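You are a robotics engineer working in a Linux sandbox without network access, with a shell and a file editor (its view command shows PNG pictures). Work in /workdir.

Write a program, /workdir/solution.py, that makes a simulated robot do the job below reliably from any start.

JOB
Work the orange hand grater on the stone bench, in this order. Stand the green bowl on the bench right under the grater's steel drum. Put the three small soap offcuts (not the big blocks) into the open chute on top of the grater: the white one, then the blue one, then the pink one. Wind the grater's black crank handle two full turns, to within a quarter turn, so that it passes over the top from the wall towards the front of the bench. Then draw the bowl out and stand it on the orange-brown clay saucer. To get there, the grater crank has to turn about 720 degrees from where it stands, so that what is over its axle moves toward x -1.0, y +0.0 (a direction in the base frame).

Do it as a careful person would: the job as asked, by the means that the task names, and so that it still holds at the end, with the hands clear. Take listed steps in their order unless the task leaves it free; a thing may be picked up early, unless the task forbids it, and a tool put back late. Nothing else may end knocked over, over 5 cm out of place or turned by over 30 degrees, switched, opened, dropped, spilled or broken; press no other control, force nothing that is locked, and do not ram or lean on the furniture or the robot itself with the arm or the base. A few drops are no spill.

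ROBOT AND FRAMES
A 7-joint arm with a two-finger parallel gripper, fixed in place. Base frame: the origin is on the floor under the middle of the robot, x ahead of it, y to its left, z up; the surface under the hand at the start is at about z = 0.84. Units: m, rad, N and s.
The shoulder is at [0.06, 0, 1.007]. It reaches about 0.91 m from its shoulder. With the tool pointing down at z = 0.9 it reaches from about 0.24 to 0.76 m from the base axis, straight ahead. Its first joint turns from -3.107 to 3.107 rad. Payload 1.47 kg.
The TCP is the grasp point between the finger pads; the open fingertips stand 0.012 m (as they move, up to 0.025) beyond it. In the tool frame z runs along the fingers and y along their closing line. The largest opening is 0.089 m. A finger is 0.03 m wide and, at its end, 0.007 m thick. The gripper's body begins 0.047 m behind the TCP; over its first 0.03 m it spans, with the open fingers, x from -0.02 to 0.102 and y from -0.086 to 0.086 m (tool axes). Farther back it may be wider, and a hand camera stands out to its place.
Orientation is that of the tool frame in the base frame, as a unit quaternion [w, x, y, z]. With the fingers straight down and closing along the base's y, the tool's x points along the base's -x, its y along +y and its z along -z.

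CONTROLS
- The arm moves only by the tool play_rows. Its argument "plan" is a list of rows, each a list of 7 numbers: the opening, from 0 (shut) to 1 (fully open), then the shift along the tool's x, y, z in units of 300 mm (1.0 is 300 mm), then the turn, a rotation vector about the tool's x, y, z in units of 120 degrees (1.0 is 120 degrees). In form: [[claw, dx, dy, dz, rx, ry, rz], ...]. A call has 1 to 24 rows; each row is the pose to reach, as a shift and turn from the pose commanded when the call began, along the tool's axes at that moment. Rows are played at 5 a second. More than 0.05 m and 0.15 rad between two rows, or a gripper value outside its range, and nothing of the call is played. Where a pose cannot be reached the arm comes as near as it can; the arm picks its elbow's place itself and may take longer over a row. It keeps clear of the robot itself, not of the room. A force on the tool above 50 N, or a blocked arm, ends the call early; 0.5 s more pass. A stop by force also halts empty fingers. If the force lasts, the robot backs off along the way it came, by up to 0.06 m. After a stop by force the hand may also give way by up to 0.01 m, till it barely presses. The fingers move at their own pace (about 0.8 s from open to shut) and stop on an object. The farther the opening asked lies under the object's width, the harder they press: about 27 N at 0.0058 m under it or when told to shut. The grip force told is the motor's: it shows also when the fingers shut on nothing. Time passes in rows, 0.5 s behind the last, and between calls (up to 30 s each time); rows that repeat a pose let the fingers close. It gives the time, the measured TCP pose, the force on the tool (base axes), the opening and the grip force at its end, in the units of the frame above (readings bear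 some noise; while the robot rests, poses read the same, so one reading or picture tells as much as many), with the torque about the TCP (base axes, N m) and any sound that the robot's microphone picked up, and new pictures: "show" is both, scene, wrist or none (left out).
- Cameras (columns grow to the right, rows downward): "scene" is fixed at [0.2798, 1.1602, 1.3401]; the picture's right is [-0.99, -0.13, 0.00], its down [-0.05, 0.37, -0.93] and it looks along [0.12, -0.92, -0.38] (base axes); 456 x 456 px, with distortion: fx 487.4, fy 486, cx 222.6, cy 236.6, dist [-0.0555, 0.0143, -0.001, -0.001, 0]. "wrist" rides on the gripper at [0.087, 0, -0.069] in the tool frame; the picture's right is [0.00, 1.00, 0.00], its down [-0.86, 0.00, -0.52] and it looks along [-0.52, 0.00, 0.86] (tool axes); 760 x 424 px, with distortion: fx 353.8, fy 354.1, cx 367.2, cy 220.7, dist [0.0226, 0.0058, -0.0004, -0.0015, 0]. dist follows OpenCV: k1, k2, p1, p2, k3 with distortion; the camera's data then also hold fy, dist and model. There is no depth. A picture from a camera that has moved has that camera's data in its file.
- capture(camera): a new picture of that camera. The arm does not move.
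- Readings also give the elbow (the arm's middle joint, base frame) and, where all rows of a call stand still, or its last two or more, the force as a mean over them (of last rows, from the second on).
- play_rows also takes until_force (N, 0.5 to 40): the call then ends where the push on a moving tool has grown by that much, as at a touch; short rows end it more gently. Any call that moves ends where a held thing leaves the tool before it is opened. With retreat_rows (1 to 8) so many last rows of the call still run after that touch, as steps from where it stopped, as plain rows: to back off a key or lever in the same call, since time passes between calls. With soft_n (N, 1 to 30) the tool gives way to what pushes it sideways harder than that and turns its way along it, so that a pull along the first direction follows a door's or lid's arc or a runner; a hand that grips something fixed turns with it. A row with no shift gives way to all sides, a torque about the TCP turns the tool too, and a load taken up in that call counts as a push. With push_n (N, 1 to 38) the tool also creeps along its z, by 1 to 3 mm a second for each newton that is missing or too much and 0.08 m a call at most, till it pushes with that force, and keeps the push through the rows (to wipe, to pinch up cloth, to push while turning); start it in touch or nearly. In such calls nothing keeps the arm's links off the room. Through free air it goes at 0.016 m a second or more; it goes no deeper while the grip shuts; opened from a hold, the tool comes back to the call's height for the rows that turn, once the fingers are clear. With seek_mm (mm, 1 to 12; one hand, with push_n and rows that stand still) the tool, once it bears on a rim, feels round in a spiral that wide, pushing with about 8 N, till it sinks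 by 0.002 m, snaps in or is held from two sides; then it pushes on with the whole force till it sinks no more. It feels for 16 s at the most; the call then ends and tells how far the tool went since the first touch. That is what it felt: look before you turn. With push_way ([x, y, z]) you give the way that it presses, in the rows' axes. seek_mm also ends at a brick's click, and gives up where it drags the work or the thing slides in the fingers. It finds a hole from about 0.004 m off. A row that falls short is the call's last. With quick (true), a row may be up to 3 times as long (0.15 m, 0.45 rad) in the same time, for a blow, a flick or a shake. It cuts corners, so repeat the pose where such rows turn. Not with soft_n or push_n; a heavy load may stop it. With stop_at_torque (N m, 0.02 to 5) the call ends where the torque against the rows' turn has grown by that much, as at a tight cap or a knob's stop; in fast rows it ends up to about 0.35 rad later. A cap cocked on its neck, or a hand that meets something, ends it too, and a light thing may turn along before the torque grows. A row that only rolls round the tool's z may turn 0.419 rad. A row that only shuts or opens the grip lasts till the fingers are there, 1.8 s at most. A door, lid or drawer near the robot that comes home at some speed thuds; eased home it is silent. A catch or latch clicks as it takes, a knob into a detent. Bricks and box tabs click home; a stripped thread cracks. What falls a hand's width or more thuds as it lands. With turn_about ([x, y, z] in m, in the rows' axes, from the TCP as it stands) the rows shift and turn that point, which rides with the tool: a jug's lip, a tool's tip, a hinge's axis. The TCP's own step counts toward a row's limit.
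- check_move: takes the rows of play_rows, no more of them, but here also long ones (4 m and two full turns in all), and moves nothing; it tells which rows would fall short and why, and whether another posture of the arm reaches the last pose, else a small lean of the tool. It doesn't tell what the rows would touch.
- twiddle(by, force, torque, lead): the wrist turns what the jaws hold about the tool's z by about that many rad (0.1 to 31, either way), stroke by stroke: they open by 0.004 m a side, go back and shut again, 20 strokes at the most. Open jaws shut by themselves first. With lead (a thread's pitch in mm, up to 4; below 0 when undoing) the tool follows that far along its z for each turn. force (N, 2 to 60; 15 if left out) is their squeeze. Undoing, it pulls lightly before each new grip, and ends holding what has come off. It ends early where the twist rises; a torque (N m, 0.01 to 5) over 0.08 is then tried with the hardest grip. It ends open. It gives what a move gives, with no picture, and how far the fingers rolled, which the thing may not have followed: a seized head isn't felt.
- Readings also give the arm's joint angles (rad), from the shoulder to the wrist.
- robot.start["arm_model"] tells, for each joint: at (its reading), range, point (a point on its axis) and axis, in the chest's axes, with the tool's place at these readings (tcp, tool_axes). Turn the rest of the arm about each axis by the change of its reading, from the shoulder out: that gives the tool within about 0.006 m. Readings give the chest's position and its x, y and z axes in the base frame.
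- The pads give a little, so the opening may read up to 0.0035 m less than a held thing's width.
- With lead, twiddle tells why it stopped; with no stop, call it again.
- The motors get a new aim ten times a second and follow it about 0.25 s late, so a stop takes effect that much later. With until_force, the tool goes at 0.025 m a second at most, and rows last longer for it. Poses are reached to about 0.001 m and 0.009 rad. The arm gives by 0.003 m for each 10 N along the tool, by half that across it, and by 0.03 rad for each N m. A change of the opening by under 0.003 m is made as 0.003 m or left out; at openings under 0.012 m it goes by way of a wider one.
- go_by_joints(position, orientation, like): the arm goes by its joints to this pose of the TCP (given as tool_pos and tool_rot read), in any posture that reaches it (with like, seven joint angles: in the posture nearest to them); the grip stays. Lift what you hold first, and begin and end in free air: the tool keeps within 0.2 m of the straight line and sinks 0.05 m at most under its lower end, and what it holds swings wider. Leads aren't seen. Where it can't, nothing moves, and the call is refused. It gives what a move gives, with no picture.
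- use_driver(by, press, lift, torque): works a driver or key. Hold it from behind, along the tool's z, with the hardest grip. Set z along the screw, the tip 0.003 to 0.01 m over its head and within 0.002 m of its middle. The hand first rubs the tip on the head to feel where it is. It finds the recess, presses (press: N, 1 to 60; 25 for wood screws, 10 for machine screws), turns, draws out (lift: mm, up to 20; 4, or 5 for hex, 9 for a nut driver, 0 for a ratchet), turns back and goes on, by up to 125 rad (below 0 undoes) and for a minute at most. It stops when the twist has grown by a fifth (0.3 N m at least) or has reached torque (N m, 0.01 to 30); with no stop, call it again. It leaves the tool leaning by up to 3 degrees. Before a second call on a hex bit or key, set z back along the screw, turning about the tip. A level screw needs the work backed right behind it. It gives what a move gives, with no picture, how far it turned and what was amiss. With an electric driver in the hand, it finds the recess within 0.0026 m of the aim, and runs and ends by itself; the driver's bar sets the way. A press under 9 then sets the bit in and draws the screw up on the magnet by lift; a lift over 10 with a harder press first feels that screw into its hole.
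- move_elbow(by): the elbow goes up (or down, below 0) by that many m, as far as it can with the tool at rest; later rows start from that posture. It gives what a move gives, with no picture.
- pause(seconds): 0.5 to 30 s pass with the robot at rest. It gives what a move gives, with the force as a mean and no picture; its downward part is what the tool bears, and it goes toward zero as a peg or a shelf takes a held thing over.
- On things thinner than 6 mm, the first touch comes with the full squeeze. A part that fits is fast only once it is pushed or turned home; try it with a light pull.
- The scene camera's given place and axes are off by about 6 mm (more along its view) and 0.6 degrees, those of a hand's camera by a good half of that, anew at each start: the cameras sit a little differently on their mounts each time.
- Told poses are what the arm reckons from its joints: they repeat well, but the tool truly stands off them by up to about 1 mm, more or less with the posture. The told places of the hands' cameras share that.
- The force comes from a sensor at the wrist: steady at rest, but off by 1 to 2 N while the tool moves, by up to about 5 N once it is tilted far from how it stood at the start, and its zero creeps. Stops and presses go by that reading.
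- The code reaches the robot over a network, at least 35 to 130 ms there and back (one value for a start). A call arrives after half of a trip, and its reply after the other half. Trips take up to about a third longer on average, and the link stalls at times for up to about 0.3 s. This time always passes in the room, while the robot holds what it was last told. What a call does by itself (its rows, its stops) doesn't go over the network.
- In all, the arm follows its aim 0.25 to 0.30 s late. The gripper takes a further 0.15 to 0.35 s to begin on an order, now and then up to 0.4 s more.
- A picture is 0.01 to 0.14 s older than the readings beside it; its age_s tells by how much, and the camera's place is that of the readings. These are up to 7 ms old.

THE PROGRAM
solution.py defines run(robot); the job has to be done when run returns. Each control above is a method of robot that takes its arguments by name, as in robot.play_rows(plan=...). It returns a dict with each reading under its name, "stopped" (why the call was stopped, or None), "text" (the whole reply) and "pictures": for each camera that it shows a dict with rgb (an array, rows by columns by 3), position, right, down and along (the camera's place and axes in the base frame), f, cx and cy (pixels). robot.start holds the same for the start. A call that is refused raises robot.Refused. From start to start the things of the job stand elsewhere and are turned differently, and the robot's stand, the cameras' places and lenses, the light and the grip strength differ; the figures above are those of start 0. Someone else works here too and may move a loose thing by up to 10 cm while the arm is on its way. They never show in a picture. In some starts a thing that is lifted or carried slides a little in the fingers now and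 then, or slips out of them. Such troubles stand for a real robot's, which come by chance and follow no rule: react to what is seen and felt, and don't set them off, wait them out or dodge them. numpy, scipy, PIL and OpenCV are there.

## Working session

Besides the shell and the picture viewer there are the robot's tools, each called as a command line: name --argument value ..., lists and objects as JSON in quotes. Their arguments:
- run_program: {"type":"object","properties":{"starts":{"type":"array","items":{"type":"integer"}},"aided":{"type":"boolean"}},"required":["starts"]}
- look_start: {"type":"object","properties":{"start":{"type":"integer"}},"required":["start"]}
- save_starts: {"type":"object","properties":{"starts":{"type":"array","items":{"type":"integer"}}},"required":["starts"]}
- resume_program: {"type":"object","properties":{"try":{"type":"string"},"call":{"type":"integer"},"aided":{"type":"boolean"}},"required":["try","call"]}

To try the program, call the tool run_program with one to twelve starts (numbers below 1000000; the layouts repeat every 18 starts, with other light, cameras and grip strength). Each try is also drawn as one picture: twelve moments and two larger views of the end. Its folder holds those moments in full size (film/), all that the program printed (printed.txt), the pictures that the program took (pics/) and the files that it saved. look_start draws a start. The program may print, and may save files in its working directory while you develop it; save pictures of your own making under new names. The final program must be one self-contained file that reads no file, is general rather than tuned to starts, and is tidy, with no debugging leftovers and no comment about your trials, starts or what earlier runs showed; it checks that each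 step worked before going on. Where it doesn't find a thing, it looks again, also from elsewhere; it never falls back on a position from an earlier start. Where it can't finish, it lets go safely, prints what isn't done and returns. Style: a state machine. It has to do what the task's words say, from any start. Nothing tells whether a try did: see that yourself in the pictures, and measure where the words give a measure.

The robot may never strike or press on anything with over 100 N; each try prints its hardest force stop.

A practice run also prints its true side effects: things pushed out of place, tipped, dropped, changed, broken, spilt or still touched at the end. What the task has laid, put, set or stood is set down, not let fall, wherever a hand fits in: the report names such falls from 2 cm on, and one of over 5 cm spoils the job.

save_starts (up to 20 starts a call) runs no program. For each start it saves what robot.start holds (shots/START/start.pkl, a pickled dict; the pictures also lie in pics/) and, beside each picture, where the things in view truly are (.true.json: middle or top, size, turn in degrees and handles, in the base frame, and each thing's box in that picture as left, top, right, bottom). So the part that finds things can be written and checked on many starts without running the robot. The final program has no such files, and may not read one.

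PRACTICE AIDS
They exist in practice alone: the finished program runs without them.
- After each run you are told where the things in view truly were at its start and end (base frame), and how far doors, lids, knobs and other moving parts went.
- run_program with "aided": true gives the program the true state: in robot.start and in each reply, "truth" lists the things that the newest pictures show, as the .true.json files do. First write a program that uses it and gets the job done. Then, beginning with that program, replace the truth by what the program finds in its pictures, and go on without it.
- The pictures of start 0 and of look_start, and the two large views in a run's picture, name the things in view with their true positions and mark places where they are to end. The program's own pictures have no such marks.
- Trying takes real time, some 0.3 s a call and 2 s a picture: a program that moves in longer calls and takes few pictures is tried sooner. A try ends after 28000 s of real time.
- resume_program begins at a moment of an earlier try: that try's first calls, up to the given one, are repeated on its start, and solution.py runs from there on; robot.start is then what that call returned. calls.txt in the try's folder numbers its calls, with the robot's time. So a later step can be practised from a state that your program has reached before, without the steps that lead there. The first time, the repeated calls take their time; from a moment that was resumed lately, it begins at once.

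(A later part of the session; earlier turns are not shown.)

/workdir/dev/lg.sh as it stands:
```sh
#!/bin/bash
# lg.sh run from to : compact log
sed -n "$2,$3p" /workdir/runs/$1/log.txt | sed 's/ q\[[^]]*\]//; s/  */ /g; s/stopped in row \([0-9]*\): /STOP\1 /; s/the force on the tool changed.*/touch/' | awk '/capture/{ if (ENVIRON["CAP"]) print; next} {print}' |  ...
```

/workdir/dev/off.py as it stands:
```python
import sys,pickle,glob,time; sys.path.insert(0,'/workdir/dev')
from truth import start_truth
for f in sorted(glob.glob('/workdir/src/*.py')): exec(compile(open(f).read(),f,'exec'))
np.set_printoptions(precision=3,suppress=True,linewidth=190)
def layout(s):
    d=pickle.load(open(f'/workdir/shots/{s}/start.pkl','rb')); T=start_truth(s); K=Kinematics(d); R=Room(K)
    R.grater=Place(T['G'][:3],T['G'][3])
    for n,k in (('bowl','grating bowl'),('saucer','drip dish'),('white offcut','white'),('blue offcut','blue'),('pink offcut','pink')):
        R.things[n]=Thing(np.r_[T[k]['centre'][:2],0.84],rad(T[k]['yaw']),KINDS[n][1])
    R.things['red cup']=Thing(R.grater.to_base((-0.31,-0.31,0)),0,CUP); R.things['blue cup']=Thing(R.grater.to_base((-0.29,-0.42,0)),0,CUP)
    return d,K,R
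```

```bash
cd /workdir && cat src/6_job.py
```

```text
# ---------------------------------------------------------------------------- the job

class Job:
    """The state machine. Each state does one step, checks it and returns the next state; after
    a trouble the hand gets clear and the same state runs again."""

    MOST_RUNS = 20
    WAYS_TO_LOOK = rad([0, -35, 35, -70, 70])
    STROKE = rad(36)
    CHUTE_PITCHES = (10, 15, 20, 25, 30, 37)

    def __init__(self, robot):
        self.robot = robot
        self.hands = Hands(robot)
        self.arm, self.room, self.eyes = self.hands.arm, self.hands.room, self.hands.eyes
        self.in_chute = []
        self.fed_as = {name: KINDS[name][1] for name in OFFCUTS}
        self.crank_goal = None
        self.to_do = ["the bowl under the drum",
                      *(f"the {name} into the chute" for name in OFFCUTS),
                      "two turns of the crank", "the bowl onto the saucer"]

    def run(self):
        state, troubled, runs = self.find_grater, False, Counter()
        while state:
            runs[state] += 1
            if runs[state] > self.MOST_RUNS:
                state = None if state == self.give_up else self.give_up
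                continue
            try:
                if troubled:
                    self.hands.get_clear()
                state, troubled = state(), False
            except (Trouble, self.robot.Refused) as trouble:
                print(f"{state.__name__}: {trouble}")
                troubled = True
        print("Not done: " + "; ".join(self.to_do) if self.to_do else "The job is done.")

    def tick(self, step):
        if step in self.to_do:
            self.to_do.remove(step)

    def find_grater(self):
        """Looks where the latest pictures suggest the grater, or else further round."""
        kinematics, shoulder = self.arm.kinematics, self.arm.kinematics.shoulder
        self.room.grater, tried = None, []
        scene = self.eyes.scene_view()
        guess = spot_grater([scene, self.eyes.hand_view()], shoulder)
        while untried := [way for way in (kinematics.azimuth(guess.origin), *self.WAYS_TO_LOOK)
                          if all(abs(way - old) > rad(8) for old in tried)]:
            azimuth = untried[0]
            tried.append(azimuth)
            target = np.r_[shoulder[:2], BENCH_Z + CHUTE_TOP] + 0.64 * heading(azimuth)
            self.arm.take_posture(*self.room.rest(azimuth))
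            self.arm.move(viewing_pose(target, 0.4, azimuth, rad(35)))
            view = self.eyes.hand_view()
            guess = spot_grater([scene, view], shoulder)
            for rough in (guess, spot_grater([view], shoulder)):
                grater, _ = measure_grater([view], rough)
                if grater.score > 0.6:
                    self.room.grater = grater
                    return self.inspect_grater
        raise Trouble("the grater can't be seen")

    def inspect_grater(self):
        views = [self.hands.look_from(0, 0, CHUTE_TOP, *sight)
                 for sight in ((0.38, 0, 38), (0.27, 50, 22), (0.23, 0, 8), (0.27, -40, 25))]
        views = [view for view in views if view]
        if len(views) < 2:
            raise Trouble("the chute can't be seen from enough sides")
        grater, mount = measure_grater(views, self.room.grater)
        if grater.score < 0.45:
            raise Trouble("the chute's outline doesn't fit")
        self.room.grater, self.eyes.mount = grater, mount
        self.read_crank(views)
        self.crank_goal = self.room.crank_angle + 4 * np.pi
        for view in views:
            self.eyes.scan(view, KINDS)
        return self.survey

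    def survey(self):
        self.hands.survey(["bowl", "saucer", *OFFCUTS], least=3)
        return self.make_room

    def make_room(self):
        """Moves offcuts that lie in the bowl, where it goes, or where the hand can't take them
        for the chute once it stands there."""
        bowl = Thing(self.room.spot(), 0.0, KINDS["bowl"][1])
        for name in OFFCUTS[len(self.in_chute):]:
            bar = self.hands.locate(name)
            if self.room.in_bowl(bar) or bar.distance_to(bowl.origin) < 0.105 or \
                    not self.hands.choose_grasp(name, self.chute_grasps(name), [bowl], ["bowl"]):
                self.shift_offcut(name)
        return self.place_bowl

    def shifting_grasps(self, bar):
        if self.room.in_bowl(bar):
            return bar_grasps(bar, self.room.grater, bar.shape.height - 0.0135,
                              margins=(0.012, 0.006))
        return bar_grasps(bar, self.room.grater, 0.02)

    def shift_offcut(self, name):
        """Where the bowl is in the way, that is moved first."""
        try:
            self.hands.pick(name, self.shifting_grasps)
        except OutOfReach:
            if self.hands.locate("bowl").distance_to(self.room.things[name].origin) < 0.2:
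                self.pick_bowl()
                self.room.things.pop(name, None)
                self.hands.put_aside()
            raise
        self.hands.put_aside()

    def pick_bowl(self):
        self.hands.pick("bowl", lambda bowl: rim_grasps(self.room.grater))

    def bowl_is_placed(self, tolerance):
        bowl = self.hands.sight("bowl") or self.hands.locate("bowl")
        return bowl.distance_to(self.room.spot()) < tolerance

    def place_bowl(self):
        if self.hands.locate("bowl").distance_to(self.room.spot()) > 0.008:
            self.pick_bowl()
            visit = self.hands.visit_for(self.room.spot())
            if visit is None:
                raise Trouble("there is no room for the bowl under the drum")
            self.hands.travel(visit.door[-1])
            self.hands.set_down(visit)
            if not self.bowl_is_placed(0.01):
                raise Trouble("the bowl isn't right under the drum")
        self.tick("the bowl under the drum")
        return self.feed if len(self.in_chute) < len(OFFCUTS) else self.check_bowl

    def chute_grasps(self, name):
        """The last offcut is held high, so that the fingers stay above its neighbours."""
        depth = 0.016 if name == OFFCUTS[-1] else 0.02
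        return lambda bar: bar_grasps(bar, self.room.grater, depth, for_chute=True)

    def next_offcut(self):
        """Its name and its side: the first two go against the chute's side walls, to leave room
        for the last one between them."""
        return OFFCUTS[len(self.in_chute)], (1, -1, 0)[len(self.in_chute)]

    def feed(self):
        name, side = self.next_offcut()
        if name not in self.room.things:
            if self.look_in_chute(name) is not None:
                return self.settle
            self.hands.note_lost(name)
        try:
            self.hands.pick(name, self.chute_grasps(name))
        except OutOfReach:
            return self.make_room
        self.fed_as[name] = self.hands.shape
        self.drop_in_chute(0.017 * side)
        return self.settle

    def look_in_chute(self, name):
        for sight in ((0.19, 0, 0), (0.2, 0, 12), (0.24, 20, 20)):
            if view := self.hands.look_from(0, 0, DRUM_TOP, *sight):
                v = place_in_chute(view, self.room.grater, KINDS[name][0], self.fed_as[name])
                if v is not None:
                    return v
        return None

    def settle(self):
        """Sees that the offcut lies in the chute, and pushes it to its side."""
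        name, side = self.next_offcut()
        for margin in (0.007, 0.004, 0.012):
            v = self.look_in_chute(name)
            if v is None:
                return self.feed
            if not side or self.push_to_wall(self.fed_as[name], side, side * v - margin):
                break
        self.hands.on_bench = [kind for kind in self.hands.on_bench if kind != name]
        self.in_chute.append(KINDS[name][1])
        self.tick(f"the {name} into the chute")
        return self.feed if len(self.in_chute) < len(OFFCUTS) else self.check_bowl

    def drop_in_chute(self, v):
        """Lays the held offcut on the drum and lifts the hand out."""
        hands, grater, grasp = self.hands, self.room.grater, self.hands.grasp

        def pose_at(v, h, pitch):
            return self.room.unwound(
                pose_with(grasp.foot(), grater.to_base((0, v, h)), grater.yaw, pitch))

        # The way in leads from a side, so that an offcut that slips misses the bowl.
        flank = np.copysign(0.13, grater.to_local(self.arm.pose[:3])[1])
        over = CHUTE_TOP + 0.027
        obstacles = self.room.obstacles()
        for side, pitch in itertools.product((flank, -flank), rad(self.CHUTE_PITCHES)):
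            gate, above = pose_at(side, over, pitch), pose_at(v, over, pitch)
            gap, _, joints = hands.plan(gate, obstacles, grasp.width)
            way = between(gate, [above, pose_at(0.05, over, pitch), pose_at(-0.05, over, pitch)])
            if min(gap, self.room.hand_room(way, grasp.width, obstacles),
                   self.room.arm_room(joints, way, obstacles)[0]) > 0.008:
                break
        else:
            raise Trouble("the chute is out of reach")
        hands.travel(gate)
        self.arm.go(above, step=0.02)
        hands.check_hold()

        # The offcut goes in tilted, near end first. Between two others it can come down only
        # until the fingers' corners are just over these.
        if len(self.in_chute) < 2:
            floor, leeway = DRUM_TOP - 0.004, 0.012 + OFFCUT_LENGTH / 2 * np.sin(pitch)
        else:
            corner = axes(above) @ (grasp.point - grasp.foot())
            floor = DRUM_TOP + max(shape.height for shape in self.in_chute) + 0.001 - corner[2]
            leeway = 0.004
        for shift in (0, 0.003, -0.003):
            self.arm.go(pose_at(v + shift, over - 0.006, pitch), step=0.004,
                        until_force=hands.TOUCH)
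            short = hands.lower(pose_at(v + shift, floor, pitch))
            hands.check_hold()
            if short < leeway:
                break
            self.arm.go(pose_at(v + shift, over - 0.006, pitch))
        else:
            self.arm.go(above)
            raise Trouble(f"the {hands.name} doesn't go into the chute")
        hands.let_go(grasp.width + 0.006)
        self.arm.go(raised(self.arm.pose, over + 0.005 - floor - short), step=0.01)

    def push_to_wall(self, shape, side, middle):
        """Slides the offcut along the drum with one finger, while the other passes outside the
        wall; tells whether the finger was stopped one offcut's width from that wall."""
        hands, grater = self.hands, self.room.grater

        def pad_at(v, h):
            corner = (-FINGER_HALF_WIDTH, side * FULL_OPENING / 2, fingertip(FULL_OPENING))
            return self.room.unwound(
                pose_with(corner, grater.to_base((-0.008, side * v, h)), grater.yaw, pitch))

        start = max(-0.006 if self.in_chute else -0.026, middle - shape.half[1])
        end = CHUTE_INNER[1] - 2 * shape.half[1]
        low = DRUM_TOP + min(shape.height - 0.011, 0.011)
        for pitch in rad(self.CHUTE_PITCHES[2:]):
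            if hands.reach(pad_at(start, CHUTE_TOP + 0.012)):
                break
        else:
            raise Trouble("the chute is out of reach")
        home = False
        if hands.lower(pad_at(start, low)) < 0.004:
            touched = self.arm.move(pad_at(end + 0.005, low), step=0.0015, until_force=hands.TOUCH)
            home = bool(touched) and np.linalg.norm((self.arm.pose - pad_at(end, low))[:2]) < 0.004
            self.arm.go(shifted(self.arm.pose, -side * 0.003 * heading(grater.yaw + np.pi / 2)))
        self.arm.go(raised(self.arm.pose, 0.04), step=0.015)
        return home

    def check_bowl(self):
        """Before winding: the bowl still stands under the drum."""
        self.hands.rest()
        self.hands.look_from(SPOUT_U, 0, 0.03, 0.42, 0, 27)
        return self.wind if self.bowl_is_placed(0.012) else self.place_bowl

    def read_crank(self, views):
        angle = measure_crank([view for view in views if view], self.room) if any(views) else None
        if angle is None:
            raise Trouble("the crank's handle can't be seen")
        self.room.crank_angle += wrap(angle - self.room.crank_angle)

    def look_at_crank(self):
        self.read_crank([self.hands.look_from(0, -0.1, AXLE_H, *sight)
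                         for sight in ((0.32, 0, 12), (0.33, 10, 32))])

    def crank_pose(self, angle, v, lean):
        """The hand leans away from the hub, with its closing line across the handle."""
        return self.room.unwound(pose_with((0, 0, 0.004), self.room.on_handle(angle, v),
                                           self.room.grater.yaw - np.pi / 2, rad(-20), lean))

    def off_crank(self, pose):
        """Where the fingers are clear of the handle, straight away from its axis."""
        along = heading(self.room.grater.yaw + np.pi / 2)
        way = -np.cross(along, np.cross(axes(pose)[:, 2], along))
        return shifted(pose, 0.055 * way / np.linalg.norm(way))

    def plan_stroke(self, angle, turn):
        """The poses of one stroke, in which the hand turns along with the crank."""
        obstacles = self.room.obstacles(["handle"])
        strokes = []
        for v, lean in itertools.product((-0.115, -0.125), (17, 8, -1, 26)):
            poses = [self.crank_pose(angle + step, v, rad(lean) + step)
                     for step in np.linspace(0, turn, 7)]
            room, joints = self.room.arm_room(self.arm.joints, between(self.arm.pose, poses),
                                              obstacles)
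            room = min(room, self.room.hand_room(poses, HANDLE_WIDTH + 0.012, obstacles))
            straight_wrist = max(0, 0.3 - abs(joints[5]))
            strokes.append((min(room, 0.012) - 1e-4 * abs(lean - 17) - 0.02 * straight_wrist,
                            room, poses))
        _, room, poses = max(strokes, key=lambda stroke: stroke[0])
        if room < 0:
            raise Trouble("there is no room for the hand at the crank")
        return poses

    def wind(self):
        """Turns the crank stroke by stroke, letting the handle go between them."""
        self.hands.rest()
        self.look_at_crank()
        if abs(self.crank_goal - self.room.crank_angle) < rad(12):
            self.tick("two turns of the crank")
            return self.serve
        self.hands.set_opening(HANDLE_WIDTH + 0.024)
        self.hands.travel(self.off_crank(self.crank_pose(self.room.crank_angle, -0.115, rad(17))))
        angles = np.linspace(self.room.crank_angle, self.crank_goal, 1 + int(np.ceil(
            abs(self.crank_goal - self.room.crank_angle) / self.STROKE - 0.1)))
        for count, (angle, following) in enumerate(zip(angles, angles[1:])):
            poses = self.plan_stroke(angle, following - angle)
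            if count:
                self.arm.go(poses[0], turn=0.1, pivot=np.array([0, 0, 0.004]), loaded=True)
            else:
                self.arm.go(poses[0], step=0.005, until_force=8)
            self.arm.grip(0.0)
            if abs(self.arm.width - HANDLE_WIDTH) > 0.005:
                raise Trouble("the fingers missed the crank's handle")
            self.arm.go(*poses[1:], loaded=True, until_force=40)
            self.room.crank_angle = following
            self.arm.grip(HANDLE_WIDTH + 0.012)
        self.arm.go(self.off_crank(self.arm.pose), step=0.015)
        return self.wind

    def serve(self):
        hands = self.hands
        hands.locate("saucer")
        self.pick_bowl()
        for _ in range(4):
            saucer = self.room.things["saucer"]
            visit = hands.visit_for(saucer.to_base((0, 0, SAUCER_FLOOR)), without=["saucer"])
            if visit is None:
                raise Trouble("there is no room for the bowl on the saucer")
            hands.travel(raised(visit.door[-1], 0.005))
            shift = self.find_saucer_with_bowl_in_hand().origin - saucer.origin
            if np.linalg.norm(shift) < 0.012:
                break
        else:
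            raise Trouble("the saucer doesn't stay in its place")
        hands.travel(shifted(visit.door[-1], shift))
        hands.set_down(Visit(visit.grasp, shifted(visit.pose, shift),
                             [shifted(pose, shift) for pose in visit.door]))
        return self.check_saucer

    def find_saucer_with_bowl_in_hand(self):
        """Where the bowl hides the saucer, it is carried a little to each side in turn."""
        pose = self.arm.pose
        aside = [0.1 * heading(pose[3] + rad(way)) for way in (180, 90, -90, 0)]
        for shift in (np.zeros(3), *aside):
            if shift.any() and not self.hands.reach(shifted(pose, shift)):
                continue
            foot = self.arm.pose[:3] + axes(self.arm.pose) @ self.hands.grasp.foot()
            if saucer := self.eyes.find_saucer(self.eyes.hand_view(), foot):
                return saucer
        del self.room.things["saucer"]
        raise Trouble("the saucer isn't where it was seen")

    def check_saucer(self):
        """Looks for the saucer's rim under the bowl, if need be from other sides."""
        bowl = self.hands.sight("bowl") or self.hands.locate("bowl")
        u, v, _ = self.room.grater.to_local(bowl.origin)
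        views = itertools.chain([self.eyes.hand_view()], (
            self.hands.look_from(u, v, 0, 0.27, turn, 35) for turn in (90, -90, 45, -45, 0)))
        saucer = next(filter(None, (self.eyes.find_saucer(view, bowl.origin)
                                    for view in views if view)), None)
        if saucer is None or saucer.distance_to(bowl.origin) > 0.012:
            return self.serve
        self.tick("the bowl onto the saucer")
        return self.withdraw

    def withdraw(self):
        self.hands.travel(self.room.rest()[0])
        return None

    def give_up(self):
        """Leaves nothing in the hand."""
        self.hands.get_clear()
        return None


def run(robot):
    Job(robot).run()
```

```bash
cd /workdir && cat src/2_planning.py src/3_arm.py
```

```text
# ---------------------------------------------------------------------------- planning

class Kinematics:
    """The arm's joints, from the model that comes with the start."""

    def __init__(self, start):
        model = start["arm_model"]
        chest, turn = np.array(start["chest position"]), np.array(start["chest axes"]).T
        self.rest, self.limits = np.array(model["at"]), np.array(model["range"])
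        self.points = np.array(model["point"]) @ turn.T + chest
        self.joint_axes = np.array(model["axis"]) @ turn.T
        self.joint_axes /= np.linalg.norm(self.joint_axes, axis=1, keepdims=True)
        self.tcp = turn @ model["tcp"] + chest
        self.tool = turn @ np.array(model["tool_axes"]).T
        self.shoulder = self.points[0]

    def azimuth(self, point):
        return np.arctan2(point[1] - self.shoulder[1], point[0] - self.shoulder[0])

    def forward(self, joints):
        """The TCP, the tool's axes, and each joint's point and axis."""
        turn, shift = np.eye(3), np.zeros(3)
        points, joint_axes = np.empty((7, 3)), np.empty((7, 3))
        for i in range(7):
            points[i], joint_axes[i] = turn @ self.points[i] + shift, turn @ self.joint_axes[i]
            step = cv2.Rodrigues(joint_axes[i] * (joints[i] - self.rest[i]))[0]
            turn, shift = step @ turn, step @ (shift - points[i]) + points[i]
        return turn @ self.tcp + shift, turn @ self.tool, points, joint_axes

    def follow(self, joints, pose, steps=6):
        """Joints for a pose by the least change, as the arm picks them, and what is missing."""
        wanted = axes(pose)
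        for _ in range(steps):
            tcp, tool, points, joint_axes = self.forward(joints)
            error = np.r_[pose[:3] - tcp, 0.3 * cv2.Rodrigues(wanted @ tool.T)[0].ravel()]
            if np.linalg.norm(error) < 5e-4:
                break
            jacobian = np.vstack([np.cross(joint_axes, tcp - points).T, 0.3 * joint_axes.T])
            change = jacobian.T @ np.linalg.solve(jacobian @ jacobian.T + 1e-4 * np.eye(6), error)
            joints = joints + change * min(1.0, 0.3 / np.abs(change).max())
        return joints, np.linalg.norm(error), points, joint_axes

    def can_reach(self, pose):
        """A quick test that the wrist, set back and aside from the TCP, is within arm's length."""
        x, y, z = (self.shoulder - backed(pose, 0.247)[:3]) @ axes(pose)
        return np.hypot(np.hypot(x, y) - 0.076, z) < 0.638

    def slack(self, joints):
        """The angle left to the nearest joint limit, or to a stretched or folded elbow."""
        return min((joints - self.limits[:, 0]).min(), (self.limits[:, 1] - joints).min(),
                   joints[3] - 0.7, 3.0 - joints[3])


def finger_balls(opening):
    """Balls (x, y, z, radius) in the tool frame that fill the fingers."""
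    tip = fingertip(opening)
    return np.array([(x, side * (opening / 2 + radius), tip - depth, radius)
                     for side in (-1, 1) for x in (-0.011, 0, 0.011)
                     for depth, radius in ((0.003, 0.004), (0.016, 0.007), (0.027, 0.007),
                                           (0.038, 0.007))])


def hand_balls(opening):
    """The same for the knuckles, the body, its connector box and the camera."""
    swing = np.arccos((opening / 2 - 0.009) / 0.055) - rad(25.5)
    knuckle = np.array([0.035 + 0.046 * np.cos(swing), -0.091 + 0.046 * np.sin(swing)])
    root = np.array([opening / 2 + 0.012, fingertip(opening) - 0.05])
    balls = [(0, side * y, z, 0.011) for side in (-1, 1)
             for y, z in (knuckle, (knuckle + root) / 2, root)]
    balls += [(x, y, -0.058, 0.012) for x in (-0.011, 0.011) for y in np.linspace(-0.043, 0.043, 6)]
    balls += [(x, y, z, 0.02) for z, half in ((-0.08, 0.009), (-0.105, 0.014), (-0.13, 0.018))
              for x in (-half, half) for y in np.linspace(-0.034, 0.034, 4)]
    balls += [(-0.047, y, z, 0.013) for y in (-0.008, 0.008) for z in (-0.09, -0.108)]
    balls += [(0, 0, z, 0.044) for z in (-0.165, -0.2, -0.24)]
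    balls += [(0.087, 0, -0.076, 0.02), (0.068, 0, -0.095, 0.009), (0.05, 0, -0.11, 0.009)]
    return np.array(balls)


def load_balls(thing, pose):
    """The same for a thing that the tool holds at this pose."""
    points = (thing.to_base(thing.shape.points[::3]) - pose[:3]) @ axes(pose)
    return np.c_[points, np.zeros(len(points))]


def placed(balls, pose):
    return np.c_[balls[:, :3] @ axes(pose).T + pose[:3], balls[:, 3]]


def arm_balls(points, joint_axes):
    """Balls in the base frame that fill the wrist and the forearm."""
    elbow, wrist = points[3], points[5]
    middles = [wrist - back * joint_axes[4] + aside * joint_axes[5]
               for back, aside in ((0, -0.045), (0, 0), (0, 0.04), (0.05, -0.038), (0.1, -0.028),
                                   (0.07, 0), (0.14, -0.008), (0.21, 0))]
    middles += [(elbow + middles[-1]) / 2, elbow]
    return np.c_[middles, np.full(len(middles), 0.058)]


def gaps(prisms, points):
    """Each point's distance from the nearest of some upright prisms with rounded corners."""
    if not len(prisms):
        return np.ones(len(points))
    offset = points[:, None] - prisms[:, :3]
    c, s, corner = np.cos(prisms[:, 3]), np.sin(prisms[:, 3]), prisms[:, 7]
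    a = np.abs(offset[..., 0] * c + offset[..., 1] * s) - prisms[:, 4] + corner
    b = np.abs(offset[..., 1] * c - offset[..., 0] * s) - prisms[:, 5] + corner
    side = np.hypot(np.maximum(a, 0), np.maximum(b, 0)) + np.minimum(np.maximum(a, b), 0) - corner
    side = np.maximum(side, -side - prisms[:, 8])
    up = np.abs(offset[..., 2]) - prisms[:, 6]
    gap = np.hypot(np.maximum(side, 0), np.maximum(up, 0)) + np.minimum(np.maximum(side, up), 0)
    return gap.min(axis=1)


def gap_to(prisms, balls):
    return (gaps(prisms, balls[:, :3]) - balls[:, 3]).min()


def between(start, waypoints, step=0.04, turn=0.13, pivot=np.zeros(3)):
    """Poses in short steps through the waypoints; the tool point `pivot` goes straight."""
    poses = []
    for end in waypoints:
        a, b = (shifted(pose, axes(pose) @ pivot) for pose in (start, end))
        angle = np.abs(b[3:] - a[3:]).sum()
        length = np.linalg.norm(b[:3] - a[:3]) + angle * np.linalg.norm(pivot)
        count = int(np.ceil(max(length / step, angle / turn, 1)))
        for k in range(1, count + 1):
            middle = a + (b - a) * k / count
            poses.append(pose_with(pivot, middle[:3], *middle[3:]))
        start = end
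    return poses


class Room:
    """What is known to stand where, and how much room a move leaves."""

    ROOMY = 0.02

    def __init__(self, kinematics):
        self.kinematics = kinematics
        self.grater = None
        self.crank_angle = 0.0
        self.things = {}

    def on_handle(self, angle, v):
        """A point of the handle's axis; the angle grows from the wall's side over the top."""
        return self.grater.to_base((CRANK_RADIUS * np.cos(angle), v,
                                    AXLE_H + CRANK_RADIUS * np.sin(angle)))

    def handle(self, angle):
        foot = self.on_handle(angle, np.mean(HANDLE_V)) - (0, 0, HANDLE_WIDTH / 2)
        return Thing(foot, self.grater.yaw + np.pi / 2, HANDLE)

    def spot(self):
        return self.grater.to_base((SPOUT_U, 0, 0))

    def in_bowl(self, thing):
        bowl = self.things.get("bowl")
        return bool(bowl) and not thing.shape.is_round and thing.distance_to(bowl.origin) < 0.04

    def obstacles(self, without=(), extra=()):
        things = [thing for name, thing in self.things.items()
                  if name not in without and not self.in_bowl(thing)]
        prisms = [prism for thing in (*things, *extra) for prism in thing.prisms()]
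        if self.grater is not None:
            for box in np.reshape(FITTINGS, (-1, 3, 2)):
                prisms.append([*self.grater.to_base(box.mean(axis=1)), self.grater.yaw,
                               *(box[:, 1] - box[:, 0]) / 2, 0, np.inf])
            if "handle" not in without:
                prisms += self.handle(self.crank_angle).prisms()
        return np.reshape(prisms, (-1, 9))

    def hand_room(self, poses, opening, obstacles, load=None):
        """The least gap that the hand and its load leave at these poses."""
        bench = BENCH_Z if self.grater is None else self.grater.origin[2]
        column = [*self.kinematics.shoulder[:2], bench, 0, 0.075, 0.075, 0.25, 0.075, np.inf]
        ends = finger_balls(opening) if load is None else np.vstack([finger_balls(opening), load])
        body = hand_balls(opening)
        ends, body = (np.vstack([placed(balls, pose) for pose in poses]) for balls in (ends, body))
        return min(gap_to(np.vstack([obstacles, column]), np.vstack([ends, body])),
                   (body[:, 2] - body[:, 3]).min() - bench)

    def arm_room(self, joints, poses, obstacles):
        """The least gap of the arm's links, or less where it runs short of reach or joint
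        travel; and the joints at the end."""
        bench = BENCH_Z if self.grater is None else self.grater.origin[2]
        enough = min(0.15, self.kinematics.slack(joints) - 0.01)
        room, balls = 1.0, []
        for pose in poses:
            joints, missing, points, joint_axes = self.kinematics.follow(joints, pose)
            slack = self.kinematics.slack(joints)
            if missing > 0.003 or slack < enough - 0.1:
                return -1.0, joints
            room = min(room, self.ROOMY + 0.15 * (slack - enough))
            balls.append(arm_balls(points, joint_axes))
        balls = np.vstack(balls)
        over_bench = (balls[:, 2] - balls[:, 3]).min() - bench
        return min(room, gap_to(obstacles, balls), over_bench), joints

    def unwound(self, pose):
        """The same pose, with the yaw that keeps the last joint within its half turn."""
        azimuth = self.kinematics.azimuth(pose)
        return np.r_[pose[:3], azimuth + wrap(pose[3] - azimuth), pose[4:]]

    def rest(self, azimuth=None, swivel=0):
        """A pose high over the bench and an easy posture for it, with the elbow upright or
        swivelled to a side (1 or -1)."""
        azimuth = self.kinematics.azimuth(self.spot()) if azimuth is None else azimuth
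        place = np.r_[self.kinematics.shoulder[:2], BENCH_Z + 0.42] + 0.33 * heading(azimuth)
        joints = np.array([azimuth, -0.6, 0, 1.83, 0, 1.56, 0])
        return np.r_[place, azimuth, rad(20), 0], \
            joints + swivel * np.array([0.55, 0, -0.27, 0, -0.26, 0, 0.24])

    def detours(self, start, end):
        """Ways from one pose to another, the plainest first."""
        yield [end]
        for lift in (0.02, 0.05, 0.1, 0.2):
            level = max(start[2], end[2], min(start[2], end[2]) + lift)
            yield [raised(start, level - start[2]), raised(end, level - end[2]), end]
            if self.grater is None:
                continue
            for lane in (-0.17, -0.26):
                a, b = (shifted(pose, heading(self.grater.yaw)
                                * min(0, lane - self.grater.to_local(pose[:3])[0]))
                        for pose in (start, end))
                a, b = (raised(pose, max(0, min(start[2], end[2]) + lift - pose[2]))
                        for pose in (a, b))
                yield [a, b, end]
                yield [a, raised(b, level - b[2]), end]
                yield [np.r_[(a[:3] + b[:3]) / 2, (start[3:] + end[3:]) / 2], end]
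                yield [np.r_[a[:3], end[3:]], b, end]

    def route(self, joints, start, end, opening, obstacles, load=None, pivot=np.zeros(3)):
        """The first roomy way, or else the roomiest: (gap, waypoints, joints at the end)."""
        wanted = min(self.ROOMY, self.hand_room([start, end], opening, obstacles, load) - 0.002)
        best = (-1.0, [end], joints)
        for waypoints in self.detours(start, end):
            room = self.hand_room(between(start, waypoints, 0.02, pivot=pivot), opening,
                                  obstacles, load)
            if room <= max(best[0], min(0.0, wanted)):
                continue
            arm, last = self.arm_room(joints, between(start, waypoints, pivot=pivot), obstacles)
            if min(room, arm) > best[0]:
                best = (min(room, arm), waypoints, last)
            if best[0] >= wanted:
                break
        return best


# ---------------------------------------------------------------------------- moving

class Trouble(Exception):
    """A step didn't work; the state machine decides what to do next."""


class OutOfReach(Trouble):
    """No grasp on a thing leaves room for the hand."""

    def __init__(self, name):
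        super().__init__(f"the hand doesn't fit round the {name}")


class Arm:
    """Plays poses on the robot and keeps its latest readings."""

    ROWS_PER_CALL = 24
    SHORT = "the arm fell short"

    def __init__(self, robot):
        self.robot = robot
        self.reading = robot.start
        self.kinematics = Kinematics(robot.start)
        self.opening = FULL_OPENING
        self.stuck_at = []
        azimuth = self.kinematics.azimuth(self.reading["tool_pos"])
        self.pose = self.measured(azimuth - self.joints[6])

    @property
    def joints(self):
        return np.array(self.reading["joint angles"])

    @property
    def width(self):
        return self.reading["opening"]

    def measured(self, near_yaw):
        w, x, y, z = self.reading["tool_rot"]
        turn = Rotation.from_quat([x, y, z, w]) * Rotation.from_rotvec([np.pi, 0, 0])
        yaw, lean, pitch = turn.as_euler("ZXY")
        return np.r_[self.reading["tool_pos"], near_yaw + wrap(yaw - near_yaw), -pitch, lean]

    def play(self, poses, loaded=False, **options):
        """Plays one call; returns why it stopped, or None. Under a load the arm gives, so the
        next rows then count from the last pose asked instead of the measured one."""
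        tool = axes(self.pose)
        plan = [[self.opening / FULL_OPENING, *(pose[:3] - self.pose[:3]) @ tool / 0.3,
                 *Rotation.from_matrix(tool.T @ axes(pose)).as_rotvec() / rad(120)]
                for pose in poses]
        self.reading = self.robot.play_rows(plan=np.array(plan).tolist(), **options)
        self.pose = self.measured((self.pose[3] + poses[-1][3]) / 2)
        if self.reading["stopped"]:
            return self.reading["stopped"]
        if np.linalg.norm(self.pose[:3] - poses[-1][:3]) > (0.02 if loaded else 0.012) or \
                np.abs(self.pose[3:] - poses[-1][3:]).max() > (0.08 if loaded else 0.06):
            return self.SHORT
        if loaded:
            self.pose = poses[-1]
        return None

    def move(self, *waypoints, step=0.04, turn=0.13, pivot=np.zeros(3), **options):
        """Goes through the waypoints; returns why it stopped short, or None."""
        poses = between(self.pose, waypoints, step, turn, pivot)
        while poses:
            count = 1
            while count < min(len(poses), self.ROWS_PER_CALL) and \
                    np.abs(poses[count][3:] - self.pose[3:]).sum() < 2.6:
                count += 1
            part, poses = poses[:count], poses[count:]
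            if stopped := self.play(part, **options):
                return stopped
            if poses:
                poses = between(self.pose, poses[:1], 0.048, 0.145) + poses[1:]
        return None

    def go(self, *waypoints, **options):
        """A move that is expected to meet nothing."""
        if stopped := self.move(*waypoints, **options):
            if "left the tool" not in stopped:
                self.stuck_at.append(waypoints[-1])
            raise Trouble(stopped)

    def reluctance(self, pose):
        """A penalty for a pose that winds the last joint far, or is like one that has failed."""
        wound = abs(pose[3] - self.kinematics.azimuth(pose))
        failures = sum(np.linalg.norm(pose[:3] - stuck[:3]) < 0.12
                       and abs(wrap(pose[3] - stuck[3])) < rad(40) for stuck in self.stuck_at)
        return 0.03 * max(0, wound - 2.2) + 0.02 * failures

    def grip(self, opening):
        self.opening = opening
        self.play([self.pose] * 2, loaded=True)

    def take_posture(self, pose, joints):
        """Goes to a pose by the joints; tells whether the arm could."""
        x, y, z, w = Rotation.from_matrix(axes(pose)).as_quat().tolist()
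        try:
            self.reading = self.robot.go_by_joints(position=pose[:3].tolist(),
                                                   orientation=[w, x, y, z], like=joints.tolist())
        except self.robot.Refused:
            return False
        self.pose = self.measured(pose[3])
        return True
```

```bash
cd /workdir && W=200 dev/lg.sh 033_start2007 405 530 | cut -c1-200; sed -n 1,30p runs/033_start2007/log.txt | cut -c1-200; cat dev/t_serve.py; cat dev/t_cover.py
```

```text
== place_bowl
== feed
== pick white offcut
== rest
 see pink offcut [-0.211 0.062 0. ] yaw 18 s0.95 h0.022 err 2.8
 see white offcut [-0.249 0.26 0. ] yaw -21 s1.00 h0.016 err 1.7
== choose
== rest 0
== rest 1
== rest -1
== rest 0
#159 t575 n21 [-0.333 0.223 0.111 75. 45. 0. ] w0.0580 F[ 0.3 -0.6 -0.2] 
#160 t578 n13 [-0.361 0.196 0.058 30. 81. -0. ] w0.0580 F[ 1.4 -2.5 -0.3] 
#161 t580 n2 [-0.361 0.196 0.058 30. 81. -0. ] w0.0888 F[ 1.5 -2.8 -0.1] 
 see white offcut [-0.249 0.261 0. ] yaw -21 s0.95 h0.016 err 1.4
== choose
 visit [ -0.245 0.259 0.027 -21. 0. 0. ] open 0.058 door [-0.245 0.259 0.052] 0.1s
#163 t582 n2 [-0.361 0.196 0.058 30. 81. -0. ] w0.0580 F[ 1.5 -2.7 -0.4] 
== travel
#164 t587 n18 [ -0.246 0.26 0.116 -21. -0. -0. ] w0.0580 F[ 0.6 -0.6 1. ] 
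 see white offcut [-0.249 0.26 0. ] yaw -20 s0.83 h0.016 err 1.5
 see saucer [-0.283 0.453 0. ] yaw 46 s0.80 h0.012 err 3.0
#166 t589 n2 [ -0.245 0.259 0.072 -21. -0. 0. ] w0.0580 F[ 0. -0.2 1.2] 
#167 t592 n12 [ -0.245 0.259 0.027 -21. -0. 0. ] w0.0580 F[-0.2 -0.5 1.2] 6.0 
#168 t594 n2 [ -0.245 0.259 0.026 -21. 0. 0. ] w0.0339 F[ 0.1 -0.3 1.3] 
#169 t595 n3 [ -0.246 0.259 0.052 -21. 0. -0. ] w0.0339 F[ 0.2 -0.3 1.1] 
== drop_in_chute 0.017
== travel
#170 t603 n24 [-0.167 0.13 0.328 -0. 20. -0. ] w0.0339 F[ 1.1 -0.5 0.9] 
#171 t605 n7 [-0.006 0.13 0.329 -0. 20. 0. ] w0.0339 F[ 0.8 -0.6 0.6] 
#172 t607 n6 [-0.005 0.017 0.329 0. 20. 0. ] w0.0339 F[ 0.8 -0.7 1. ] 
#173 t608 n2 [-0.005 0.017 0.322 0. 20. 0. ] w0.0339 F[ 0.9 -0.5 1. ] 3.0 
#174 t614 n24 [-0.005 0.016 0.278 -0. 20. 0. ] w0.0339 F[ 0.8 -0.7 1.5] 3.0 STOP24 touch
#175 t615 n2 [-0.006 0.017 0.277 -0. 20. 0. ] w0.0400 F[ 1. -0.6 1. ] 
#176 t617 n6 [-0.006 0.017 0.333 -0. 20. 0. ] w0.0400 F[ 1. -0.2 1.1] 
== settle
== look_in_chute white offcut
#177 t618 n2 [-0.039 -0.001 0.334 -0. 31. -0. ] w0.0400 F[ 1.3 -0.8 0.6] 
#178 t620 n2 [-0.039 -0. 0.334 -0. 31. -0. ] w0.0888 F[ 1.5 -1. 1. ] 
 v 0.017264150943396287
== push_to_wall 1 0.010264150943396288
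#180 t621 n2 [ 0.002 0.037 0.304 -0. 20. 0. ] w0.0888 F[ 0.9 -0.6 1.5] 
#181 t625 n18 [ 0.002 0.038 0.269 0. 20. -0. ] w0.0888 F[ 1.3 -0.5 0.9] 3.0 
#182 t630 n21 [ 0.003 0.064 0.269 -0. 20. -0. ] w0.0888 F[ 0.3 -0.8 1.1] 3.0 STOP20 touch
#183 t631 n1 [ 0.002 0.06 0.27 -0. 20. 0. ] w0.0888 F[ 1.1 -0.7 1.2] 
#184 t632 n3 [ 0.003 0.061 0.309 -0. 20. -0. ] w0.0888 F[ 1.2 -0.1 0.9] 
 v True
== feed
== pick blue offcut
== rest
#185 t634 n9 [-0.27 -0.078 0.421 18. 20. -0. ] w0.0888 F[ 0.9 -0.6 1.1] 
#186 go_by_joints {'position': [0.3534032437764802, -0.15105681633422366, 1.26], 'orientation': [0.040890230510417264, 0.9571147740487829, -0.23190002089370684, 0.16876515829948655], 'like': [-0.47541
 see pink offcut [-0.21 0.059 0. ] yaw 18 s0.95 h0.022 err 1.6
 see blue offcut [-0.353 -0.073 0. ] yaw -66 s1.00 h0.019 err 1.7
== choose
 visit [ -0.351 -0.077 0.027 -66. 0. 0. ] open 0.058 door [-0.351 -0.077 0.052] 0.1s
#188 t642 n2 [-0.271 -0.077 0.419 18. 20. 0. ] w0.0580 F[ 1.1 -0.4 0.8] 
== travel
#189 t645 n15 [ -0.351 -0.078 0.117 -67. 0. -0. ] w0.0580 F[ 0.2 -0.3 1.2] 
 see blue offcut [-0.354 -0.073 0. ] yaw -66 s1.00 h0.019 err 0.7
 see pink offcut [-0.212 0.057 0. ] yaw 20 s0.77 h0.022 err 3.2
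#191 t647 n2 [ -0.352 -0.076 0.072 -66. -0. -0. ] w0.0580 F[ 0.5 -0.3 1.2] 
#192 t650 n12 [ -0.352 -0.077 0.027 -66. -0. 0. ] w0.0580 F[ 0.4 -0.3 1.4] 6.0 
#193 t652 n2 [ -0.352 -0.077 0.027 -66. -0. 0. ] w0.0339 F[ 0.4 -0.5 1.6] 
#194 t653 n3 [ -0.353 -0.077 0.052 -66. 0. -0. ] w0.0339 F[ 0.3 -0.5 0.7] 
== drop_in_chute -0.017
== travel
#195 t658 n20 [-0.003 -0.128 0.33 0. 15. 0. ] w0.0339 F[ 0.7 -0.4 1. ] 
#196 t660 n6 [-0.003 -0.017 0.328 0. 15. -0. ] w0.0339 F[ 0.8 -0.6 0.8] 
#197 t661 n2 [-0.003 -0.017 0.323 -0. 15. -0. ] w0.0339 F[ 1. -0.7 0.6] 3.0 
#198 t666 n24 [-0.003 -0.017 0.277 0. 15. -0. ] w0.0339 F[ 1.1 -0.6 3.4] 3.0 
#199 t667 n2 [-0.004 -0.017 0.276 0. 15. 0. ] w0.0339 F[0.7 0. 2.1] 3.0 STOP2 touch
#200 t669 n2 [-0.004 -0.017 0.276 0. 15. 0. ] w0.0400 F[ 1. -0.5 1.3] 
#201 t671 n6 [-0.003 -0.017 0.333 0. 15. -0. ] w0.0400 F[ 1.2 -0.4 0.6] 
== settle
== look_in_chute blue offcut
#202 t672 n3 [-0.038 0. 0.334 -0. 31. -0. ] w0.0400 F[ 1.7 -1.2 0.8] 
#203 t674 n2 [-0.039 0. 0.335 -0. 31. -0. ] w0.0888 F[ 1.5 -0.8 0.9] 
 v -0.014960526315789438
== push_to_wall -1 0.007960526315789439
#205 t675 n2 [ 0.002 -0.038 0.304 0. 20. 0. ] w0.0888 F[ 1.2 -0.4 1.3] 
#206 t679 n16 [ 0.002 -0.038 0.273 -0. 20. -0. ] w0.0888 F[ 1.2 -0.8 1.1] 3.0 
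#207 t683 n21 [ 0.002 -0.064 0.272 0. 20. -0. ] w0.0888 F[1.7 0.5 0.9] 3.0 STOP20 touch
#208 t684 n1 [ 0.001 -0.06 0.272 0. 20. 0. ] w0.0888 F[ 1.1 -0.6 1. ] 
#209 t685 n3 [ 0.002 -0.061 0.312 -0. 20. 0. ] w0.0888 F[ 0.9 -0.6 0.8] 
 v True
== feed
== pick pink offcut
== rest
#210 t688 n8 [-0.271 -0.077 0.42 18. 20. -0. ] w0.0888 F[ 1. -0.7 0.7] 
 see pink offcut [-0.209 0.059 0. ] yaw 18 s0.96 h0.022 err 2.1
== choose
 visit [-0.206 0.06 0.03 18. 0. 0. ] open 0.058 door [-0.206 0.06 0.055] 0.1s
#212 t691 n2 [-0.27 -0.077 0.419 18. 20. -0. ] w0.0577 F[ 1.2 -0.8 0.7] 
== travel
#213 t693 n9 [-0.205 0.062 0.121 18. -0. 0. ] w0.0577 F[ 0.5 -0.1 1.1] 
 see pink offcut [-0.209 0.06 0. ] yaw 17 s0.95 h0.022 err 1.9
#215 t695 n2 [-0.206 0.061 0.076 18. 0. 0. ] w0.0580 F[ 0. -0.4 1.1] 
#216 t698 n12 [-0.204 0.061 0.042 18. 0. 0. ] w0.0580 F[ 0.1 -0.9 2.7] 6.0 STOP12 touch
!! pick Trouble("STOP12 touch
!! feed Trouble("STOP12 touch
== get_clear
#217 t702 n17 [-0.206 0.061 0.122 17. 0. 0. ] w0.0577 F[ 0.4 -0.2 1.2] 12.0 
== feed
== pick pink offcut
== rest
#218 t704 n9 [-0.271 -0.077 0.42 18. 20. -0. ] w0.0577 F[ 1. -0.4 0.9] 
 see pink offcut [-0.196 0.116 0. ] yaw 18 s0.92 h0.022 err 1.1
== choose
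 visit [ -0.2 0.117 0.03 166. 0. 0. ] open 0.074 door [-0.2 0.117 0.055] 0.1s
== travel
#220 t710 n20 [ -0.209 0.093 0.159 147. 3. 0. ] w0.0577 F[ 0.3 -0.3 1.4] 
#221 t712 n3 [ -0.2 0.118 0.12 167. -0. 0. ] w0.0577 F[ 0.8 -0.4 1.3] 
#222 t713 n2 [ -0.2 0.117 0.12 166. -0. -0. ] w0.0736 F[ 0.5 -0.1 1.2] 
 see pink offcut [-0.197 0.118 0. ] yaw 21 s1.00 h0.022 err 1.2
== find_grater
#1 capture scene bowl[0.54  0.098 0.87 ]t0 white[ 0.654 -0.005  0.848]t0 blue[ 0.297 -0.088  0.849]t0 pink[ 0.65  -0.265  0.851]t0 saucer[0.722 0.235 0.847]t0 crank -0.0
#2 capture wrist bowl[0.54  0.098 0.87 ]t0 white[ 0.654 -0.005  0.848]t0 blue[ 0.297 -0.088  0.849]t0 pink[ 0.65  -0.265  0.851]t0 saucer[0.722 0.235 0.847]t0 crank -0.0
#3 go_by_joints {'position': [0.3523805662009573, -0.1530270466719127, 1.26], 'orientation': [0.0414576222104836, 0.9563293902795938, -0.23511785912689503, 0.168626673950768], 'like': [-0.482146403775
#4 t6 n7 [ 0.448 -0.204  1.336 -0.481  1.152  0.002] w0.0888 F[ 1.4 -1.5 -1.1] q[-0.46 -0.72 -0.01  2.21 -0.02  0.5   0.01]   
#5 capture wrist bowl[0.54  0.098 0.87 ]t0 white[ 0.654 -0.005  0.848]t0 blue[ 0.297 -0.088  0.849]t0 pink[ 0.65  -0.265  0.851]t0 saucer[0.722 0.235 0.847]t0 crank -0.0
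   grater err [ 2.202 -0.311 -0.324] 0.1 0.703125
== inspect_grater
#6 t9 n3 [-0.2    0.     0.468 -0.    69.    -0.   ] w0.0888 F[ 1.6 -1.9 -0.4] q[-0.35 -0.76  0.13  2.26 -0.78  0.68  0.95]   
#7 capture wrist bowl[-0.311  0.231  0.03 ]t0 white[-0.157  0.239  0.008]t0 blue[-0.352 -0.072  0.009]t0 pink[0.023 0.052 0.011]t0 saucer[-0.279  0.457  0.007]t0 crank -0.0
#8 t12 n9 [-0.063 -0.074  0.415 50.    53.     0.   ] w0.0888 F[ 1.1 -0.8 -1.2] q[ 0.71 -0.76 -1.02  1.86 -0.26  0.85 -0.47]   
#9 capture wrist bowl[-0.311  0.231  0.03 ]t0 white[-0.157  0.239  0.008]t0 blue[-0.352 -0.072  0.009]t0 pink[0.023 0.052 0.011]t0 saucer[-0.279  0.457  0.007]t0 crank -0.0
#10 t14 n9 [-0.055 -0.     0.393 -0.    39.     0.   ] w0.0888 F[ 1.2 -0.7 -0.1] q[ 0.3  -0.19 -0.58  1.72 -0.48  1.    0.62]   
#11 capture wrist bowl[-0.311  0.231  0.03 ]t0 white[-0.157  0.239  0.008]t0 blue[-0.352 -0.072  0.009]t0 pink[0.023 0.052 0.011]t0 saucer[-0.279  0.457  0.007]t0 crank -0.0
#12 t17 n8 [ -0.081   0.068   0.41  -40.     56.     -0.   ] w0.0888 F[ 0.9 -2.4  1.2] q[ 0.33  0.15 -0.33  1.38 -0.93  1.52  1.48]   
#13 capture wrist bowl[-0.311  0.231  0.03 ]t0 white[-0.157  0.239  0.008]t0 blue[-0.352 -0.072  0.009]t0 pink[0.023 0.052 0.011]t0 saucer[-0.279  0.457  0.007]t0 crank -0.0
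== read_crank
   crank 0.0
   see bowl [-0.311  0.23   0.   ] yaw 49 s0.90 h0.0595 err 3.8
   see saucer [-0.278  0.454  0.   ] yaw 45 s0.96 h0.012 err 5.6
   see white offcut [-0.158  0.24   0.   ] yaw -37 s0.74 h0.016 err 3.7
   mount 0.00142 -0.00144 0.00304 -0.00027 0.00198 -0.0001
   graterat 0.5989 -0.2878 0.8403 -0.7871
   grater err [-0.899 -0.135 -0.323] -0.1 0.75
== survey
== survey
== rest
#14 t26 n13 [-0.27  -0.078  0.42  18.    20.     0.   ] w0.0888 F[ 1.2 -0.3  0. ] q[ 0.53 -0.75 -0.44  1.79 -0.5   1.72  0.47]   
#15 go_by_joints {'position': [0.3534032437764802, -0.15105681633422366, 1.26], 'orientation': [0.040890230510417264, 0.9571147740487829, -0.23190002089370684, 0.16876515829948655], 'like': [-0.475419
#16 t30 n4 [-0.233 -0.     0.439 -0.    25.     0.   ] w0.0888 F[ 1.2 -0.3  0.4] q[-0.54 -0.43  0.24  1.67 -0.1   1.5   0.48]   
exec(open('/workdir/dev/off.py').read())
class FakeArm:
    stuck_at=[]; reluctance=Arm.reluctance
def hands_for(s):
    d,K,R=layout(s)
    h=Hands.__new__(Hands); h.room=R; h.arm=FakeArm(); h.arm.kinematics=K
    pose,j=R.rest(); h.arm.pose=pose; h.arm.joints=K.follow(j,pose,20)[0]; h.arm.opening=FULL_OPENING; h.arm.width=FULL_OPENING
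    h.name=h.shape=h.grasp=None
    return h
def loc(R,p): return np.r_[R.grater.to_local(p[:3]),np.degrees([p[3]-R.grater.yaw,p[4],p[5]]).round()]
if __name__=='__main__':
  for s in range(18):
    h=hands_for(s); R=h.room
    for n in OFFCUTS: del R.things[n]
    out=[]
    for du,dv in ((0,0),(0.001,-0.003),(0.006,0),(0.01,0),(-0.006,0),(0.004,0.008),(0.004,-0.008)):
        R.things['bowl']=b=Thing(R.grater.to_base((SPOUT_U+du,dv,0)),0,KINDS['bowl'][1])
        v=h.choose(b.origin,b.shape,list(rim_grasps(R.grater)),R.obstacles(['bowl']))
        out.append(None if v is None else tuple(loc(R,v.pose)[[3,5]].astype(int).tolist()))
    print(s,out)
exec(open('/workdir/dev/t_serve.py').read().split("if __name__")[0])
for s in range(18):
    h=hands_for(s); R=h.room; out=[]
    bowl=Thing(R.spot(),0,KINDS['bowl'][1])
    for n in OFFCUTS:
        t=R.things[n]; t0=time.time()
        v=h.choose(t.origin,t.shape,list(bar_grasps(t,R.grater,0.016,True)),R.obstacles([n,'bowl'],[bowl])) if t.distance_to(bowl.origin)>0.105 else None
        if v: out.append(f"{n[:4]} direct {loc(R,v.pose)[3]:.0f}"); continue
        v=h.choose(t.origin,t.shape,list(bar_grasps(t,R.grater,0.02,False)),R.obstacles([n]))
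        out.append(f"{n[:4]} STAGE {R.grater.to_local(t.origin)[:2]} "+(str(loc(R,v.pose)[3:5]) if v else 'NONE')+f' {time.time()-t0:.1f}s')
    print(s,' | '.join(out))
```

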